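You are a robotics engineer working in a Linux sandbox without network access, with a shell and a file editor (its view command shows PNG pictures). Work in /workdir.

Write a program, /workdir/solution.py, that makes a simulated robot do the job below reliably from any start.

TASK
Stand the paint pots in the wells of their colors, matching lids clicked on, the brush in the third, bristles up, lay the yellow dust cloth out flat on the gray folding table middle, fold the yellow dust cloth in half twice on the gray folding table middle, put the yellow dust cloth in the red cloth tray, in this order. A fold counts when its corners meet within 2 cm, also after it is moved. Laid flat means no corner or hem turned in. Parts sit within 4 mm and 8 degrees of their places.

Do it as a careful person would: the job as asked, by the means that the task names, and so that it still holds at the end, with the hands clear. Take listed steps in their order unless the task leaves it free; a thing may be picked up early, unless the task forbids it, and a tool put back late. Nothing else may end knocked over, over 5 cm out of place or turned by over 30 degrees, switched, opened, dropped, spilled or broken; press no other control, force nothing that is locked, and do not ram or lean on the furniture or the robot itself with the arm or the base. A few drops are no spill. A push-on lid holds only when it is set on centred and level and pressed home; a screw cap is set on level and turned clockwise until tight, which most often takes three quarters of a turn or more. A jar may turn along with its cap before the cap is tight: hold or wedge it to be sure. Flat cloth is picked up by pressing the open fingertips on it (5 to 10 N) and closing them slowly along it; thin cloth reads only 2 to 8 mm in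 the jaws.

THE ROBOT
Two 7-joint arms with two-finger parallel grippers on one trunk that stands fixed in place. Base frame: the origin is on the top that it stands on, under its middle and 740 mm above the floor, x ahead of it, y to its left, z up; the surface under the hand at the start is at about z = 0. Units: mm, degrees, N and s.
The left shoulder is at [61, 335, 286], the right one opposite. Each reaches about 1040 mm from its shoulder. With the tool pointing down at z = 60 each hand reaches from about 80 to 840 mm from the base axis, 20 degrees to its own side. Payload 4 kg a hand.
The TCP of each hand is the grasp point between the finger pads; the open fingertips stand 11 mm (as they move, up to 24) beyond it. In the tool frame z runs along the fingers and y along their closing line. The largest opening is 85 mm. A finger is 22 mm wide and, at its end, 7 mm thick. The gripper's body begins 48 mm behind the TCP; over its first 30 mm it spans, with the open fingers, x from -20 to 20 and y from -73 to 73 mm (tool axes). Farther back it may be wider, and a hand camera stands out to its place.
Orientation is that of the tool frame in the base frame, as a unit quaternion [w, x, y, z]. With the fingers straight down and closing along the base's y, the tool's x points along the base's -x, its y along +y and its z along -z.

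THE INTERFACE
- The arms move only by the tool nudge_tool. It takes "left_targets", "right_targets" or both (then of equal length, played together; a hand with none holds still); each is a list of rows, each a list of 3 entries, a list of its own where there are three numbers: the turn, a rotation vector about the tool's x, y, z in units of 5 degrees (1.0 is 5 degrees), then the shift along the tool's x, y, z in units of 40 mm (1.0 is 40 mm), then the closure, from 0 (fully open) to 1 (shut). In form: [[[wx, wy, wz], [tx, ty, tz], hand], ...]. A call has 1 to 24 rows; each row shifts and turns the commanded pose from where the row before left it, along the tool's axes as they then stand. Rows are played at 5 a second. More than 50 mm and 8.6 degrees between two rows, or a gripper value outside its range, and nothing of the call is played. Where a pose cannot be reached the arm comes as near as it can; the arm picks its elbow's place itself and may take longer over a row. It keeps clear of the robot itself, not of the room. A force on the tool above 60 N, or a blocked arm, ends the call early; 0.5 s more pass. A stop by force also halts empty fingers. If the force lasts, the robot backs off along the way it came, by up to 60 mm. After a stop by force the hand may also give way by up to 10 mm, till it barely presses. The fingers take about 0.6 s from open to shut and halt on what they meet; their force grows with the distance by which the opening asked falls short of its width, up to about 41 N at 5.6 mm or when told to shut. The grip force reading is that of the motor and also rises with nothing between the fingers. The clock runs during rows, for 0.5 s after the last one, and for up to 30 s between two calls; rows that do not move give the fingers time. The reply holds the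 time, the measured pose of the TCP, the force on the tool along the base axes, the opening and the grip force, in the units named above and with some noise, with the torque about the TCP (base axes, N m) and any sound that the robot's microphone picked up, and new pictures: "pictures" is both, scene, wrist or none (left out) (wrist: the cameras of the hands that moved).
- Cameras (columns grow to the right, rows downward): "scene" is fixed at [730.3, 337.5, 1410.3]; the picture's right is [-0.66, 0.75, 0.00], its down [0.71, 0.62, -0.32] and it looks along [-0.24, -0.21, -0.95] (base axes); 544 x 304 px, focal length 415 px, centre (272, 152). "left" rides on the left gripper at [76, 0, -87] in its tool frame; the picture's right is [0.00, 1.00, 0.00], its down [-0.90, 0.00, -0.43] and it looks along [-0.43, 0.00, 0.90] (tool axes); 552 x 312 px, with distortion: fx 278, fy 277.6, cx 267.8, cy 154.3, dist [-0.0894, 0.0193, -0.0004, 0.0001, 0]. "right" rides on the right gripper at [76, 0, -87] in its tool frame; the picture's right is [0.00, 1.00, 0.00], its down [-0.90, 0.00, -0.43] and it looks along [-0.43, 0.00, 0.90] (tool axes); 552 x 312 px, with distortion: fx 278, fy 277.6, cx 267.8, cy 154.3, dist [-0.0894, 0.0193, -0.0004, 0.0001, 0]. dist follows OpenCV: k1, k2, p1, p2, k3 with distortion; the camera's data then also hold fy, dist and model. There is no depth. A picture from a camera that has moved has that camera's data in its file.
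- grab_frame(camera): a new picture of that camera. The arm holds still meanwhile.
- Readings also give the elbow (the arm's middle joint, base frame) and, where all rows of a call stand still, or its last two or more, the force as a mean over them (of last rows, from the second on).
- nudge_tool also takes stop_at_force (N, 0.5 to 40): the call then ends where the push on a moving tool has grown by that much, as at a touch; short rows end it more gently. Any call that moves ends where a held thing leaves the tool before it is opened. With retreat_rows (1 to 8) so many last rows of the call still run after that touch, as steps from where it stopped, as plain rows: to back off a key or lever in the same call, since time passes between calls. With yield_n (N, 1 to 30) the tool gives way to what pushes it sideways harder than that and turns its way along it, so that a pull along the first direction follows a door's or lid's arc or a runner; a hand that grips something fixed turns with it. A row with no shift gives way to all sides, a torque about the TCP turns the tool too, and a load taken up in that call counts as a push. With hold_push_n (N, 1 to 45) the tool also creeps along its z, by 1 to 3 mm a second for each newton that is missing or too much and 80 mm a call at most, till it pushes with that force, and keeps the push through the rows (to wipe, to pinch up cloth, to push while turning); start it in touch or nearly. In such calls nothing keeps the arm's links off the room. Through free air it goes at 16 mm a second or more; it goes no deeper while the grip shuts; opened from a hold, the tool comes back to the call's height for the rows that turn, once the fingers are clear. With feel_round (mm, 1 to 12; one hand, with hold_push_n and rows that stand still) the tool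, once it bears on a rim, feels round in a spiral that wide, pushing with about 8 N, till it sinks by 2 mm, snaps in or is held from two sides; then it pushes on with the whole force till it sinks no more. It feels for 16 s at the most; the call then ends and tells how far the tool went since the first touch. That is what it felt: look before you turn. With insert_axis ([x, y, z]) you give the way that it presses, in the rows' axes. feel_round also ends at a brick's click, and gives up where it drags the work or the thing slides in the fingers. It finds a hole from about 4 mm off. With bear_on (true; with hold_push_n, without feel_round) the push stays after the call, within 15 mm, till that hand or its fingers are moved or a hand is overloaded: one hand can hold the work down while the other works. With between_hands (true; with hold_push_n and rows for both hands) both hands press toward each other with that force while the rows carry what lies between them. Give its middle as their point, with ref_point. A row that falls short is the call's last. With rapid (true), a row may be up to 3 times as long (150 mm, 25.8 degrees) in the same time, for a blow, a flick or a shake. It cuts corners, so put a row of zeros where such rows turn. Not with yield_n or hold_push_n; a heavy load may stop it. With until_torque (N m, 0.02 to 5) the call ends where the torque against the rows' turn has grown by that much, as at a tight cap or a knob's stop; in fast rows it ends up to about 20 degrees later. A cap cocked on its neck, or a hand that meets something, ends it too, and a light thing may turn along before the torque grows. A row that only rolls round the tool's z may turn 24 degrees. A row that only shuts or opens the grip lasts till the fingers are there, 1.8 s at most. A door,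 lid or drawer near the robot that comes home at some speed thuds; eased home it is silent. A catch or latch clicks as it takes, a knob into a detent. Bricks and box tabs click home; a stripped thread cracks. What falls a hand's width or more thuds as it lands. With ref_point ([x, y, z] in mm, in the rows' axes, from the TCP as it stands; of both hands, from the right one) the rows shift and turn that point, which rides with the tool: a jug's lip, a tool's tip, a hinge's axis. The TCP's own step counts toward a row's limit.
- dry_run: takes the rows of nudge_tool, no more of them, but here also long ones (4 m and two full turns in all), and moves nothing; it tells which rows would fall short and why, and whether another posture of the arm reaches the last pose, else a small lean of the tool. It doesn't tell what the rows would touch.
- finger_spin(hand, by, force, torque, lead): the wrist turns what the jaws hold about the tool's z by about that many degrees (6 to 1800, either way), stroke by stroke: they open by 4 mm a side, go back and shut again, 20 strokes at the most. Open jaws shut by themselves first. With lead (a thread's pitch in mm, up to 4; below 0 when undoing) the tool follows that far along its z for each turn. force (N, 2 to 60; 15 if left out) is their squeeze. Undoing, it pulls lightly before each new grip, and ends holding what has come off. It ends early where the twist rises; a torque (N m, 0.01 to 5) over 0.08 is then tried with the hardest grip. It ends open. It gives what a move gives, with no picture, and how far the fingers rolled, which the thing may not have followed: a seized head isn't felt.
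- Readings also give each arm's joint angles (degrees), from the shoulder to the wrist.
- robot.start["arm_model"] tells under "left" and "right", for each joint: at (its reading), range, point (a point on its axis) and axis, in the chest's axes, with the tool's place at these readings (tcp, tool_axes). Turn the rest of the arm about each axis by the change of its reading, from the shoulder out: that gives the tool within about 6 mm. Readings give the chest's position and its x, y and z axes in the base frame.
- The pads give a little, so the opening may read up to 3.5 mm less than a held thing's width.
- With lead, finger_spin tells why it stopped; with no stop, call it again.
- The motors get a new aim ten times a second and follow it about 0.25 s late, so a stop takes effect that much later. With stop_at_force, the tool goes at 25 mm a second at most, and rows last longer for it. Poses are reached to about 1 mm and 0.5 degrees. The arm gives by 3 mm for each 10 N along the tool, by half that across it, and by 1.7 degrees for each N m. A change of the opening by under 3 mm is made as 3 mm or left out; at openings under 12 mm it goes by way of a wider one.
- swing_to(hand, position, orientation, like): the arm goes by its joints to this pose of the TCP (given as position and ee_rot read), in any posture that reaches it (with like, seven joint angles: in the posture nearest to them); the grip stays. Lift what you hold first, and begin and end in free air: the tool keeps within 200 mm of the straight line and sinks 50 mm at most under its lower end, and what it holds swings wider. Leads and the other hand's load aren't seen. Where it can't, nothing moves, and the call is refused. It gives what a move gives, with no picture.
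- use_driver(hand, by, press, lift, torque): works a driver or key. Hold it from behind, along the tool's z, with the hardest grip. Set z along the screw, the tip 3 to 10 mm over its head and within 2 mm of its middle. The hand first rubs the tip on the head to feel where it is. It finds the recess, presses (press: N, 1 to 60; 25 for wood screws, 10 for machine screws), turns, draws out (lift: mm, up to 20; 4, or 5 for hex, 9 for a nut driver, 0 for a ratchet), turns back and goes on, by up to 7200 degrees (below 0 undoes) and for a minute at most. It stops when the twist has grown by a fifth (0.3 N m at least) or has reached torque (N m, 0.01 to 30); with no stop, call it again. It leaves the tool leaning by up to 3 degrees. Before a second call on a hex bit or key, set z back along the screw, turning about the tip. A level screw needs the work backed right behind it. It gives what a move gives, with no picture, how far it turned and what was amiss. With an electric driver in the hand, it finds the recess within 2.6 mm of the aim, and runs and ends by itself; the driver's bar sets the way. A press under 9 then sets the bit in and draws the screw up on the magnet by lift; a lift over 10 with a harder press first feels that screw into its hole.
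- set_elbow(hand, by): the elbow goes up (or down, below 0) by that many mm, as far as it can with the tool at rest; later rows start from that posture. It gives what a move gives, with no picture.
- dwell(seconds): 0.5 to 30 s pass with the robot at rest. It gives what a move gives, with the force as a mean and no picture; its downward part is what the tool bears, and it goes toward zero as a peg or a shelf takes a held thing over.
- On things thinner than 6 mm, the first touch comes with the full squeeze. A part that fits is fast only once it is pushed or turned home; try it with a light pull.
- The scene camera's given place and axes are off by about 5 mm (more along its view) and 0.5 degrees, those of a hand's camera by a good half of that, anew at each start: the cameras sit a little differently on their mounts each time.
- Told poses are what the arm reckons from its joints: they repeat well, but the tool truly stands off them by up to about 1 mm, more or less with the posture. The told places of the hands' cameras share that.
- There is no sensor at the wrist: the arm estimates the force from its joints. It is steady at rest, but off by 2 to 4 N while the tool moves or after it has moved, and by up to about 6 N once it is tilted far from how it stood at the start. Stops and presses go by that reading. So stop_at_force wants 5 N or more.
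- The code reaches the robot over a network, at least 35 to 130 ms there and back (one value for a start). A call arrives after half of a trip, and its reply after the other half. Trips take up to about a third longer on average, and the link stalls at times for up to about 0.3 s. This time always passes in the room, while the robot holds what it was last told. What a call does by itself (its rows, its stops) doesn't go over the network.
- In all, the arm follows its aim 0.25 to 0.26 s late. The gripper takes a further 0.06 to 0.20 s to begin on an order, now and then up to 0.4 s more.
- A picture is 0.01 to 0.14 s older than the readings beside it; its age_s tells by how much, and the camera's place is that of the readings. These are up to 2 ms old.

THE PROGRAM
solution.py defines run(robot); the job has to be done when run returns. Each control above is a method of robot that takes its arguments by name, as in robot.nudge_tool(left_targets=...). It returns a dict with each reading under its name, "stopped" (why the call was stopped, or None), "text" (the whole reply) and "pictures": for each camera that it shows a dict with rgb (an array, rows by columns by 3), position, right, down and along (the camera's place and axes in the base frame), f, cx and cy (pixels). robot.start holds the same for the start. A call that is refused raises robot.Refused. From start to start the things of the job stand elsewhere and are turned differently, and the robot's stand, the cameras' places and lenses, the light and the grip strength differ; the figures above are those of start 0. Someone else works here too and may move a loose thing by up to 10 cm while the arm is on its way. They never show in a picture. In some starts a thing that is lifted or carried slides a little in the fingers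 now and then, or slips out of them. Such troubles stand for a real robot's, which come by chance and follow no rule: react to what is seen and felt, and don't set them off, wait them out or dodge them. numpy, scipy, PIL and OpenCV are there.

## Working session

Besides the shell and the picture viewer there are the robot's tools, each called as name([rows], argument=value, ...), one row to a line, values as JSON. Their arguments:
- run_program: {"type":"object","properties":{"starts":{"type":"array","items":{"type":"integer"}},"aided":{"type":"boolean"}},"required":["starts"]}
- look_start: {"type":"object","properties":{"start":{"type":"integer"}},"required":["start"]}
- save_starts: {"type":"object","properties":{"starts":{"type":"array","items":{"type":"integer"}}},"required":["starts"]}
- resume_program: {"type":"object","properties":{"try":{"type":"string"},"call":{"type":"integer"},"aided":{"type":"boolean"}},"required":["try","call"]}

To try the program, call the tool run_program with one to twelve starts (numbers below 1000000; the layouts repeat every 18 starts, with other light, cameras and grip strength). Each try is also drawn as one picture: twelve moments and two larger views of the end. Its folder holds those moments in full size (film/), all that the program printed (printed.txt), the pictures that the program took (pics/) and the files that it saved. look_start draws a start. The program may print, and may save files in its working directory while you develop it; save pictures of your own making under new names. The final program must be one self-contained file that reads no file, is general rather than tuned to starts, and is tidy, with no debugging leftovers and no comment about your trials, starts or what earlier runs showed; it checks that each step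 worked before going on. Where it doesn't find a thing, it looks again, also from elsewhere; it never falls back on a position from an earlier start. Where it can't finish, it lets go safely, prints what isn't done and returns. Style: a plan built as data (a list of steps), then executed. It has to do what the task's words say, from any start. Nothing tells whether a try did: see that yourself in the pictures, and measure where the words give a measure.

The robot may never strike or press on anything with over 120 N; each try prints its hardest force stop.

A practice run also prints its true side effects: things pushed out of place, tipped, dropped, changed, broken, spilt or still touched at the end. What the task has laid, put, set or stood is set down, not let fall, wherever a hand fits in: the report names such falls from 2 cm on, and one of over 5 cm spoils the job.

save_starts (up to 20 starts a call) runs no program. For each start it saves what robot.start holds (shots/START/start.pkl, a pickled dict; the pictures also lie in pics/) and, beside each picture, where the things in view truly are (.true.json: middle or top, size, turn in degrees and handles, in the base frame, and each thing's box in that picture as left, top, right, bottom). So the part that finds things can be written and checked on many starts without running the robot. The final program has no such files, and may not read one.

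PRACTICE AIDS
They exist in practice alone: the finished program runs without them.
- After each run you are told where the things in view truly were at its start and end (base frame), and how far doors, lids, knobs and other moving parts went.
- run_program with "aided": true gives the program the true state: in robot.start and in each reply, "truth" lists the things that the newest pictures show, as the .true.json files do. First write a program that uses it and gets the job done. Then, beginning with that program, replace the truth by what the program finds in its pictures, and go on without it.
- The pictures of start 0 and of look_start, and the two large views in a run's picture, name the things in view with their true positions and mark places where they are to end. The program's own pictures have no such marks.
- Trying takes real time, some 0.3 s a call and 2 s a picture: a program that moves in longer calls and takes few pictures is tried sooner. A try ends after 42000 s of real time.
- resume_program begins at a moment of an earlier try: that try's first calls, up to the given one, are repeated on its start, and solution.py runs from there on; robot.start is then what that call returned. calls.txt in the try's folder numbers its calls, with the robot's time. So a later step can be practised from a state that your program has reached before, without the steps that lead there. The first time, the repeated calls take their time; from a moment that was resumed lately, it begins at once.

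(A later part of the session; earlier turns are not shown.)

```bash
cd /workdir; ls; wc -l src/*.py
```

```text
build.sh
close.py
data.pk
ev.sh
ev2.sh
ev3.sh
ev4.sh
fake.py
halves.pk
heaps.pk
lays.pk
lib.py
log.txt
mont.py
mounts013.pkl
off.py
old
pics
raw.py
runs
shots
show.py
solution.py
src
start0
t_box.py
t_corn.py
t_corner.py
t_cz.py
t_data.py
t_edge.py
t_el.py
t_exp.py
t_f1.py
t_f1p.py
t_f2.py
t_f2b.py
t_f3.py
t_f4.py
t_f5.py
t_f6.py
t_f7.py
t_f8.py
t_f9.py
t_fake.py
t_fall.py
t_fall2.py
t_fall3.py
t_first.py
t_fit.py
t_flat.py
t_flip.py
t_gap.py
t_h.py
t_half.py
t_heap.py
t_heaps.py
t_hems.py
t_hh.py
t_hv.py
t_k.py
t_l2.py
t_lays.py
t_near.py
t_o.py
t_p2.py
t_p3.py
t_post.py
t_read.py
t_seek.py
t_seq.py
t_shots.py
t_sides.py
t_slack.py
t_stroke.py
t_swivel.py
t_taut.py
t_tens.py
t_time.py
t_tips.py
t_tips2.py
t_top.py
t_up.py
t_wing.py
t_x.py
t_zoom.py
tips.pk
v
   278 src/a_core.py
   382 src/b_plan.py
   184 src/c_sight.py
   320 src/d_things.py
    58 src/dev.py
    95 src/dev2.py
   429 src/e_parts.py
   174 src/f_sheet.py
   491 src/g_cloth.py
   411 src/h_work.py
    65 src/i_main.py
    94 src/x1.py
   126 src/x10.py
    83 src/x11.py
     9 src/x12.py
     4 src/x13.py
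    38 src/x14.py
    42 src/x15.py
    77 src/x2.py
   127 src/x3.py
    85 src/x4.py
   135 src/x5.py
   183 src/x6.py
    17 src/x7.py
     5 src/x8.py
   127 src/x9.py
  4039 total
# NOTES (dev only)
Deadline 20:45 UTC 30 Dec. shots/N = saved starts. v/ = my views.
```

```bash
cd /workdir; cat src/h_work.py
```

```text
# ---------------------------------------------------------------- the steps with the cloth
# A folded cloth's outline is kept in one order. Folded once: an open corner, the two ends of the crease, the other open
# corner. Folded twice: the second crease's open end, the cloth's centre, the first crease's ends, the corners that meet.

HALF, QUARTER = np.array([276.0, 167.0]), np.array([168.0, 139.0])


def ordered(quad, like):
    """The corners of a four-sided figure in the order of those of a like one."""
    orders = [np.roll(quad[::step], shift, 0) for step in (1, -1) for shift in range(4)]
    return min(orders, key=lambda order: ((order - order.mean(0) - like + like.mean(0)) ** 2).sum())


def fitted(shape, places, firm):
    """A shape, turned and shifted so that its firm corners lie on these places."""
    old, new = (corners[firm] - corners[firm].mean(0) for corners in (shape, places))
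    turn = bearing(((old * new).sum(), (spun(old, 90) * new).sum()))
    return spun(shape - shape[firm].mean(0), turn) + places[firm].mean(0)


class ClothWork:
    """Spreading, folding and stowing the cloth; each step ends with a look at what it has done."""
    SHARE, SHORT, OVERSHOOT, BACK = 0.46, 45.0, 3.0, 0.0
    OVERHANG, FACE_LEAN, TRAY_LEAN = 34.0, 70.0, 25.0

    def __init__(self, scene):
        self.scene, self.body, self.handler = scene, scene.body, ClothHandler(scene)
        self.near = None
        self.folds, self.corners, self.floor = 0, None, 0.0     # how often it is folded, and where it lies so
        self.laid, self.first_fold = None, None                 # the flight that last laid it out, and the next one
        self.shunned = []                                       # grips that have not served: place, radius, what is left of their promise
        self.awkward = []                                       # where it has lain flat but could not be folded
        self.landings = []                                      # where it has been laid in this round
        self.rounds, self.misses, self.creased = 0, 0, False
        self.random = np.random.default_rng(0)

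    @property
    def leeway(self):
        """A factor on the limits of the checks: where many rounds have failed, the camera may be measuring a little off."""
        return 1 + 0.04 * np.clip(self.rounds - 5, 0, 7)

    def see(self, height, corners=None, z=2.0):
        """The cloth from above, whole if it can be had; it is sought all over the table if need be."""
        body, scene, yaw = self.body, self.scene, 0.0
        if corners is not None:
            self.near, yaw = corners.mean(0), np.clip(wrap(box_round(corners)[1] + 90, 180), -60, 60)
        if rows_between(body.right.aim, body.rest_pose(body.right)) > 0.5:
            body.travel({body.right: body.rest_pose(body.right)})
        spots, sheet = [spot[0] for spot in SURVEY + FURTHER], None
        for attempt in range(len(spots)):
            view = scene.look(self.near, height, yaw, ahead=0.17 * height)
            try:
                sheet = Sheet(view, self.near, z=z)
            except Trouble:
                self.near, height = np.array(spots[attempt], float), 500
                continue
            self.near = sheet.centre
            if sheet.whole or attempt >= 3:
                return sheet
            height, yaw = min(height + 50, 560), (yaw, 30, -30)[attempt]
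        raise Trouble("the cloth was not found")

    # ------------------------------------------------------------ spreading

    @staticmethod
    def corner_grip(corner, side, opening=40, inset=12):
        """The pinch near a corner that closes along its first or its second side."""
        along, turn = corner.sides[side], (1, -1)[side]
        angle = np.clip((corner.sides[1] - corner.sides[0]) % 360, 30, 90)
        depth = 30 + 12 / math.tan(math.radians(angle))
        return Grip(corner.xy + heading(along) * depth + heading(along + 90 * turn) * inset, along, opening, 15, slant=45 * turn)

    def edge_hold(self, grips, span, body):
        """The hold by two points of the cloth's edge. The wider they are apart, the less hangs below them."""
        length = min(np.prod(CLOTH) / (span + 29), CLOTH[0] + 10)
        return Lay(grips, span, length - 49, 30, max(span + 27, CLOTH[1] - 30), body, nearest=230,
                   lean=(Lay.LEAN / 2, Lay.LEAN, Lay.LEAN, Lay.LEAN, -2.5, -2.5), strict=6,
                   then=lambda flight: [self.first_hold(flight.shape, flight)], after=self.staleness)

    def hem_hold(self, corners, opening=40, inset=12):
        """The hold by the hem that lies between the first and the last of these four corners."""
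        corners = corners[::int(np.sign(-cv2.contourArea(np.float32(corners), True)))]
        inward = bearing(corners[1] + corners[2] - corners[0] - corners[3])
        a, b = corners[[0, 3]] + heading(inward) * (inset - 12) * 0.75
        grips = [self.corner_grip(Corner(a, (inward - 90, inward)), 1, opening, inset),
                 self.corner_grip(Corner(b, (inward, inward + 90)), 0, opening, inset)]
        return self.edge_hold(grips, CLOTH[int(apart(a, b) < 300)] - 5 - 2 * inset, inward)

    def staleness(self, flight):
        """The cost of laying the cloth where it could not be folded, or just as it has been laid in vain."""
        awkward = sum(abs(ordered(quad, flight.shape) - flight.shape).max() < 50 for quad in self.awkward)
        repeats = sum(abs(shape - flight.shape).max() < 50 for shape in self.landings)
        return 15 * awkward + 5 * max(0, repeats - 1)

    def corner_holds(self, sheet, luck):
        """Ways to hang the cloth by a hem or by one corner, each with its promise, the most promising first."""
        holds = []
        for (worth, a, b, length), sides in itertools.product(sheet.hems(), ((1, 0), (0, 0), (1, 1))):
            grips, askew = [self.corner_grip(a, sides[0]), self.corner_grip(b, sides[1])], sides != (1, 0)
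            holds.append((worth * 0.45 ** askew, self.edge_hold(grips, length - 29 - 18 * askew, bearing(b.xy - a.xy) + 90)))
        for corner, side in itertools.product(sheet.corners()[:6], (0, 1)):
            grip = self.corner_grip(corner, side)
            holds.append((0.005 + 0.03 * corner.trust,
                          Lay([grip], 0, math.hypot(*CLOTH) - 45, 30, 200, grip.heading + grip.slant, stray=3, nearest=280)))
        holds = [(worth * self.random.uniform(luck, 1) * math.prod(
            left for grip in hold.grips for xy, radius, left in self.shunned if apart(grip.xy, xy) < radius), hold) for worth, hold in holds]
        return sorted(holds, key=lambda pair: -pair[0])

    def spread(self, sheet, luck):
        """Lifts the cloth and lays it down anew; gives its corners as they are meant to lie, or None."""
        handler, least, flight = self.handler, math.inf, None
        for worth, hold in self.corner_holds(sheet, luck):
            doubt = -25 * math.log(worth + 1e-9)
            if doubt + 8 > least:
                break
            option = handler.plan(hold)
            if option and doubt + option.cost < least:
                least, flight = doubt + option.cost, option
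        if not flight:
            raise Trouble("no corner of the cloth can be reached")
        return self.lay(flight, 9)

    def lay(self, flight, force, thickest=math.inf):
        """Makes a flight that lays the cloth out. A hem that has been held twice running had better trail the next time."""
        grips, held = list(flight.grips.values()), self.handler.pinch(flight, force)
        missed = (held < 1.6) | (held > thickest)
        if missed.any():
            self.shunned += [(grip.xy, 15, 0.25) for grip, miss in zip(grips, missed) if miss]
            return self.handler.put_back(flight, grips[0].opening + 2)
        again = self.laid and all(min(apart(grip.xy, corner) for corner in self.laid.shape[:2]) < 70 for grip in grips)
        self.folds, self.floor, self.laid = 0, 0.0, flight
        self.handler.glide(flight)
        self.landings.append(flight.shape)
        self.handler.set_down(flight)
        self.shunned = [(corner, 70, 0.5) for corner in flight.shape[:2] if again]
        return flight.shape

    def unfold(self, sheet, attempt):
        """Opens a fold that is not true. A small, light pinch takes the top layer alone."""
        corners, opening, force = ordered(sheet.quad(), self.corners), 36 + 2 * attempt, 7 + attempt
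        if self.folds == 1 and attempt < 2:
            flight = self.handler.plan(self.hem_hold(corners, opening, 16))
            if flight and flight.cost < 35:
                return self.lay(flight, force, 3.6)
        if self.folds == 1:
            place, inward = corners[[0, 3]].mean(0), unit(corners[1] - corners[0])
        else:
            place, inward = corners[0] + unit(corners[3] - corners[0]) * (70 if self.floor else 45), unit(corners[1] - corners[0])
        grip = Grip(place + inward * ((31, 46, 38)[attempt % 3] + 8 * self.floor), bearing(inward), opening, height=2 + self.floor, slant=0.0)
        flight = self.handler.plan(Lay([grip], 0, 340, 40, 200, grip.heading, stray=3, nearest=280))
        return flight and self.lay(flight, force)

    def stretch_side(self, ends, lack):
        """Stretches a line between two corners, or else as much of it as can be reached from the end that was last held."""
        held = np.array([bool(self.laid) and min(apart(end, xy) for xy in self.laid.shape[:2]) < 80 for end in ends])
        moves = np.outer((-1, 1), unit(ends[1] - ends[0]) * (lack + 10))
        for cuts in np.array([(0, 0), (0, 0.28), (0.28, 0), (0, 0.52), (0.52, 0)]):
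            spots = ends + (ends[::-1] - ends) * cuts[:, None]
            shares = (1 + 4 * (held & (cuts == 0))) * np.clip((self.handler.room(spots + moves) - 10) / 15, 0.01, 1)
            if (held.all() or not (cuts * held).any()) and self.handler.stretch(spots, moves * shares[:, None] / shares.sum()):
                return True
        return False

    def draw_taut(self, sheet):
        """Stretches the sides or the diagonals that fall short the most; tells whether it could."""
        spots, groups = sheet.slack()
        groups.sort(key=lambda group: 6 * ((0, 2) in group) - max(group.values()))
        return any(any([self.stretch_side(spots[list(pair)], lack) for pair, lack in group.items() if lack > 5]) for group in groups)

    def stroke_tips(self, tips, least):
        """Strokes out the corners that stand up or lie turned over; tells whether there were any."""
        return any([self.handler.stroke(xy, outward, 2 * max(flaw, 9) + 10) for xy, outward, flaw in tips if flaw >= least])

    def turning_holds(self, quad, corner):
        """The holds that turn most of the cloth over and leave this corner uncovered."""
        for way, share in ((1, 0.74), (1, 0.63), (-1, 0.68)):
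            step = way * (-1) ** corner
            near, far = quad.take(corner + step * np.array([(0, -1), (1, 2)]), 0, mode="wrap")
            yield self.middle_hold(*near + (far - near) * share, 2 * share * apart(near[0], far[0]), (14, 14), 46.0, lean=(-10, -20),
                                   strict=30, stray=4, nearest=230, rear=FORBIDDEN * unit(far[0] - near[0]),
                                   then=lambda flight: [self.hem_hold(flight.shape[[3, 0, 1, 2]])])

    def turn_over(self, sheet):
        """Opens a tip that lies turned under: the cloth is turned over, the tip stroked out, and the cloth laid by that hem."""
        flights = map(self.handler.plan, self.turning_holds(sheet.quad(), int(np.argmax(sheet.strays()[1]))))
        flight = next((flight for flight in flights if flight and flight.cost < 40), None)
        if not flight:
            return None
        if self.handler.pinch(flight, 9).min() < 1.6:
            return self.handler.put_back(flight, 48)
        self.handler.glide(flight)
        self.handler.let_go(flight)
        sheet = self.see(480, flight.shape)
        corners = ordered(sheet.quad(), flight.shape)[[3, 0, 1, 2]]
        if self.stroke_tips([tip for tip in sheet.tips() if min(apart(tip[0], corners[i]) for i in (0, 3)) < 1], 6):
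            corners = ordered(self.see(480, corners).quad(), corners)
        flight = self.handler.plan(self.hem_hold(corners))
        return self.lay(flight, 9) if flight else corners

    def smooth(self, sheet, limits):
        """Draws a cloth that lies nearly open taut and strokes its tips out, while that helps; gives the last look."""
        stretches = strokes = 0
        while sheet.fits(CLOTH, 75, 60, 26, 45) and not sheet.fits(CLOTH, *limits):
            if stretches < 2 and not sheet.fits(CLOTH, *limits[:3], 45) and self.draw_taut(sheet):
                stretches += 1
            elif strokes < 1 and sheet.fits(CLOTH, *limits[:3] + 2, 36) and self.stroke_tips(sheet.tips(), limits[3]):
                strokes += 1
            else:
                break
            sheet = self.see(480, sheet.quad())
        return sheet

    def lay_flat(self):
        scene, shape = self.scene, self.corners if self.folds else None
        scene.heap, self.shunned, self.landings, self.rounds = [], [], [], self.rounds + 1
        self.near = scene.middle + (40, -30) if self.near is None else self.near
        scene.tray.find(scene.look(scene.tray.xy, 400, -20, ahead=60))
        for attempt in range(14):
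            sheet = self.see(480, shape, 2 + self.floor)
            limits = np.add((18, 12, 8, 6) if self.creased else (7.5, 10, 7.5, 5.8), np.clip(attempt - 5, 0, 3) * 0.7)
            sheet = self.smooth(sheet, limits)
            if self.handler.outside(sheet.quad()) < 0.3 and sheet.fits(CLOTH, *limits):
                self.first_fold = self.handler.plan(self.first_hold(sheet.quad(), self.laid))
                if self.first_fold and self.first_fold.cost < FORBIDDEN / 2:
                    return
                self.awkward.append(sheet.quad())
            if self.folds and sheet.folded and attempt < 4:
                shape = self.unfold(sheet, attempt)
                continue
            curled = sheet.fits(CLOTH, 22, 16, 14, 36) and sheet.strays()[1].max() > 8.5
            shape = self.turn_over(sheet) if curled else None
            shape = self.spread(sheet, 1.0 if attempt < 2 else 0.4) if shape is None else shape
        raise Trouble("the cloth does not come to lie flat")

    # ------------------------------------------------------------ folding

    @staticmethod
    def middle_hold(a, b, length, insets, opening, **how):
        """The hold by the two ends of a line across the middle of a cloth of this length."""
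        line = unit(b - a)
        grips = [Grip(xy, bearing(line) + 90, opening, upright=7) for xy in (a + line * insets[0], b - line * insets[1])]
        return Hold(grips, apart(a, b) - sum(insets) - 2, (length - opening) / 2, opening / 2 - 4, apart(a, b), **how)

    def first_hold(self, corners, laid):
        """The hold by the middles of the long sides. The hem that the cloth was laid out by had better come underneath."""
        corners = np.roll(corners, -int(apart(corners[1], corners[2]) > apart(corners[0], corners[1])), 0)
        inset = (14, 17, 12)[self.misses % 3]
        return self.middle_hold(corners[:2].mean(0), corners[2:].mean(0), CLOTH[0], (inset, inset), 46.0, lean=(-15, -34, -38),
                                bias=1.0, clockwise=0.12, rear=-5 * heading(laid.course) if laid else np.zeros(2))

    def wings(self, flight):
        """What each hand's camera sees of the pinched cloth: for the leading and the trailing side, how far it reaches."""
        return np.array([wings(self.scene.shoot(hand), hand, flight.ahead) for hand in flight.keys])

    def fold_once(self):
        flight = self.first_fold
        held, reaches = self.handler.pinch(flight, 9), self.wings(flight)[:, :, 1]
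        if held.min() < 1.9 or np.any(abs(reaches[:, 0] - reaches[:, 1]) > 16):
            self.misses += 1
            self.handler.put_back(flight, 80)
            raise Trouble("the middles of the cloth's sides could not be taken")
        self.handler.glide(flight)
        self.handler.let_go(flight)
        self.check_half(flight.shape[[3, 0, 1, 2]], 4.0)

    def check_half(self, corners, slack=0.0):
        """Looks at the cloth that is folded once: a layer that stands out makes it too long, or spoils its outline."""
        sheet = self.see(360, corners)
        self.folds, self.corners = 1, ordered(sheet.quad(), corners)
        first, _, second, open_side = side_lengths(self.corners)
        slack += 4 * (self.leeway - 1)
        if abs(open_side - HALF[0]) > 4.3 + slack or abs(first - second) > 4.5 + slack \
                or not sheet.fits(HALF, 12, 12, 3.4 + slack / 2, 6 + slack):
            raise Trouble("the first fold is not true")

    def press_crease(self):
        a, b = self.corners[1:3]
        line, outward = unit(b - a), unit(a + b - self.corners[0] - self.corners[3])
        self.handler.pat(np.linspace(a + line * 13, b - line * 13, round(apart(a, b) / 28)) - outward * 7, outward)
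        self.creased = True
        self.check_half(self.corners)

    @property
    def edge(self):
        return self.scene.middle[1] + HALF_TABLE[1]

    def slide_to_edge(self, goal, height):
        """Slides the folded cloth to the goal, where a part of it stands out over the table's left edge."""
        firm = goal[:, 1] < self.edge - 60
        for short in (7, 0, 0, 0):
            self.handler.drag(self.corners, goal - (0, short))
            self.corners = fitted(goal, ordered(self.see(height, goal, 3).quad(), goal), firm)
            if abs((self.corners - goal)[~firm, 1].mean()) < 4:
                return
        raise Trouble("the cloth did not come to the table's edge")

    def depth_at_edge(self, xy, outward):
        """How much of the cloth, from this spot of its outline inward, the fingers can take beside the table."""
        return (xy[1] - self.edge - 11 * abs(outward[0]) - 4) / outward[1]

    def arch(self, half):
        """The arch that takes the first corner of a cloth that is folded once to its last."""
        held, outward, length = half[0] + (half[1] - half[0]) * self.SHARE, unit(half[0] - half[3]), apart(half[0], half[3])
        length += 2 * (held - half[0]) @ outward + self.OVERSHOOT
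        return Arch(held - outward * length, bearing(outward), length, self.depth_at_edge(held, outward))

    def place_at_edge(self):
        """Where the cloth that is folded once had best lie for a short side to be taken. That side's corners come first."""
        options, ways = [], []
        for half, course, x in itertools.product((self.corners, self.corners[::-1]), range(90, 121, 5), range(320, 441, 40)):
            turn = wrap(course - bearing(half[0] - half[3]))
            goal = spun(half - half[0] - (half[1] - half[0]) * self.SHARE, turn) + (x, self.edge + self.OVERHANG - 3)
            keys = self.arch(goal).keys(self.SHORT)
            ways.append([*self.handler.edge_approach(keys[0], heading(course)), *keys])
            options.append((((course - 90) / 12) ** 2 + (turn / 60) ** 2 + ((x - 370) / 80) ** 2, half, goal))
        costs = self.body.rate({self.body.left: np.array(ways)}) + [option[0] for option in options]
        if costs.min() >= FORBIDDEN:
            raise Trouble("no place at the table's edge serves")
        return options[np.argmin(costs)][1:]

    def way_back(self, arch, quarter):
        """The hand's poses that tow the cloth to the table's middle, and the arch and the corners of the fold there."""
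        start, centre, shares = tip_of(arch.keys(self.SHORT)[-1])[:2], quarter.mean(0), np.linspace(0, 1, 6)
        rim, options, ways = subdivided(quarter[None, [0, 1, 2, 3, 0]], 3)[0], [], []
        for dx, dy, turn in itertools.product((30, 60, 90), (-30, 20, 60), range(-60, 61, 20)):
            def carried(points, share=1.0):
                return spun(points - centre, turn * share) + centre + (self.scene.middle + (dx, dy) - centre) * share

            there = dataclasses.replace(arch, far=carried(arch.far), course=arch.course + turn)
            tow = [tip_pose(carried(start, share), Arch.END, arch.course + turn * share - 90,
                            heading(arch.course + turn * share) * Arch.LEANS[-1]) for share in shares]
            ways.append([*tow, *there.keys()[Arch.TOP:]])
            room = min(self.handler.room(carried(rim, share)).min() for share in shares[1:])
            options.append((((dx - 30) / 50) ** 2 + (dy / 60) ** 2 + (turn / 35) ** 2 + 25 * self.handler.outside(carried(quarter))
                            + 3 * min(squeeze(room, 5, 40), 20), np.array(tow), there, carried(quarter)))
        costs = self.body.rate({self.body.left: np.array(ways)}) + [option[0] for option in options]
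        if costs.min() >= FORBIDDEN:
            raise Trouble("no way back to the table's middle")
        return options[np.argmin(costs)][1:]

    def close_fold(self, arch):
        keys = arch.keys()
        self.body.play_out(Path(self.body.left).through([keys[Arch.TOP:-3]], 110).through([keys[-3:]], 60).wait(1))

    def reopen_fold(self, arch):
        self.body.play_out(Path(self.body.left).up(25, speed=70).through([arch.keys()[[Arch.TOP + 1, Arch.TOP]]], 110).wait(2))

    def fold_again(self):
        """Both layers of a short side can be taken only at the table's edge. From there they are brought back and folded over."""
        body, hand = self.body, self.body.left
        self.corners, goal = self.place_at_edge()
        self.slide_to_edge(goal, 360)
        half, arch = self.corners, self.arch(self.corners)
        tow, there, quarter = self.way_back(arch, np.array([half[[0, 3]].mean(0), half[1:3].mean(0), half[2], half[3]]))
        keys = arch.keys(self.SHORT)
        self.handler.take_edge(keys[0], heading(arch.course), 1.5)
        body.play_out(Path(hand).through([keys[1:-3]], 110).through([keys[-3:]], 60).wait(1))
        self.handler.tow(tow)
        self.reopen_fold(there)
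        self.close_fold(there)
        self.handler.slip_out(np.r_[heading(there.course) * self.BACK, 0])
        if not self.lies_folded(quarter, 10, 8, 6, 9.5):
            raise Trouble("the second fold is not true")

    def lies_folded(self, corners, *limits):
        """Looks at the cloth that is folded twice."""
        sheet = self.see(260, corners, 3 + self.floor)
        self.folds, self.corners = 2, ordered(sheet.quad(), corners)
        return sheet.fits(QUARTER, *np.multiply(limits, self.leeway))

    # ------------------------------------------------------------ into the tray

    def tray_flight(self):
        """The hand's keys from the grip on the corners that meet, over the table and down into the tray."""
        tray, corners, hand = self.scene.tray, self.corners, self.body.left
        outward = unit(corners[3] - corners[1])
        facing, grip = bearing(outward), corners[3] - outward * self.depth_at_edge(corners[3], outward)
        drop, slant = apart(grip, corners[1]), wrap(facing - bearing(corners[3] - corners[2]))
        ways, costs = [], []
        for turn, side, hanging, landing in itertools.product(range(4), (-90, 90), (20, 32, 44), (self.TRAY_LEAN, 16)):
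            yaw = tray.yaw + 90 * turn
            course = facing + wrap(yaw + slant - facing)
            ahead, slack = heading(course), (np.roll(tray.INSIDE, turn) - QUARTER) / 2
            end = tray.xy + ahead * (drop - math.hypot(*QUARTER) / 2) \
                - spun((slack - np.minimum(20, slack)) * np.sign(heading(slant)), yaw)
            rise = ((0, 4, self.FACE_LEAN), (5, 50, self.FACE_LEAN - 15), (50, 160, 40), (110, drop + 125, 20))
            glide = ((drop + 26, drop + 125, hanging), (drop + 26, drop + 50, hanging), (drop - 6, drop + 2, hanging),
                     (drop / 2 - 16, drop / 2 + 4, (hanging + landing) / 2), (18, 38, landing), (0, 12, landing))
            ways.append([tip_pose(grip - outward * back, z, facing + side, -outward * lean) for back, z, lean in rise]
                        + [tip_pose(end - ahead * back, z, course + side, -ahead * lean) for back, z, lean in glide])
            costs.append(abs(hanging - 30) / 20 + (self.TRAY_LEAN - landing) / 2 + turn % 2)
        costs = self.body.rate({hand: np.array(ways)}) + costs
        if costs.min() >= FORBIDDEN:
            raise Trouble("no way into the tray")
        return np.array(ways[np.argmin(costs)]), outward

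    def stow(self):
        body, hand, tray = self.body, self.body.left, self.scene.tray
        tray.find(self.scene.look(tray.xy, 400, -20, ahead=60))
        shape = self.corners - self.corners[3]
        self.slide_to_edge(spun(shape, 120 - bearing(-shape[1])) + (400, self.edge + self.OVERHANG), 260)
        keys, outward = self.tray_flight()
        self.handler.take_edge(keys[0], outward, 3.3)
        body.play_out(Path(hand).through([keys[1:3]], 110).through([keys[3:5]], 190).through([keys[5:6]], 120).wait(5))
        body.play_out(Path(hand).through([keys[6:8]], 130).through([keys[8:]], 80).wait(1))
        self.handler.slip_out()
        self.floor, turn = tray.FLOOR, bearing(tip_of(keys[-1])[:2] - tip_of(keys[5])[:2]) - bearing(outward)
        if not self.lies_folded(spun(self.corners - self.corners.mean(0), turn) + tray.xy, 12, 12, 8, 16):
            raise Trouble("the cloth does not lie folded in the tray")
```

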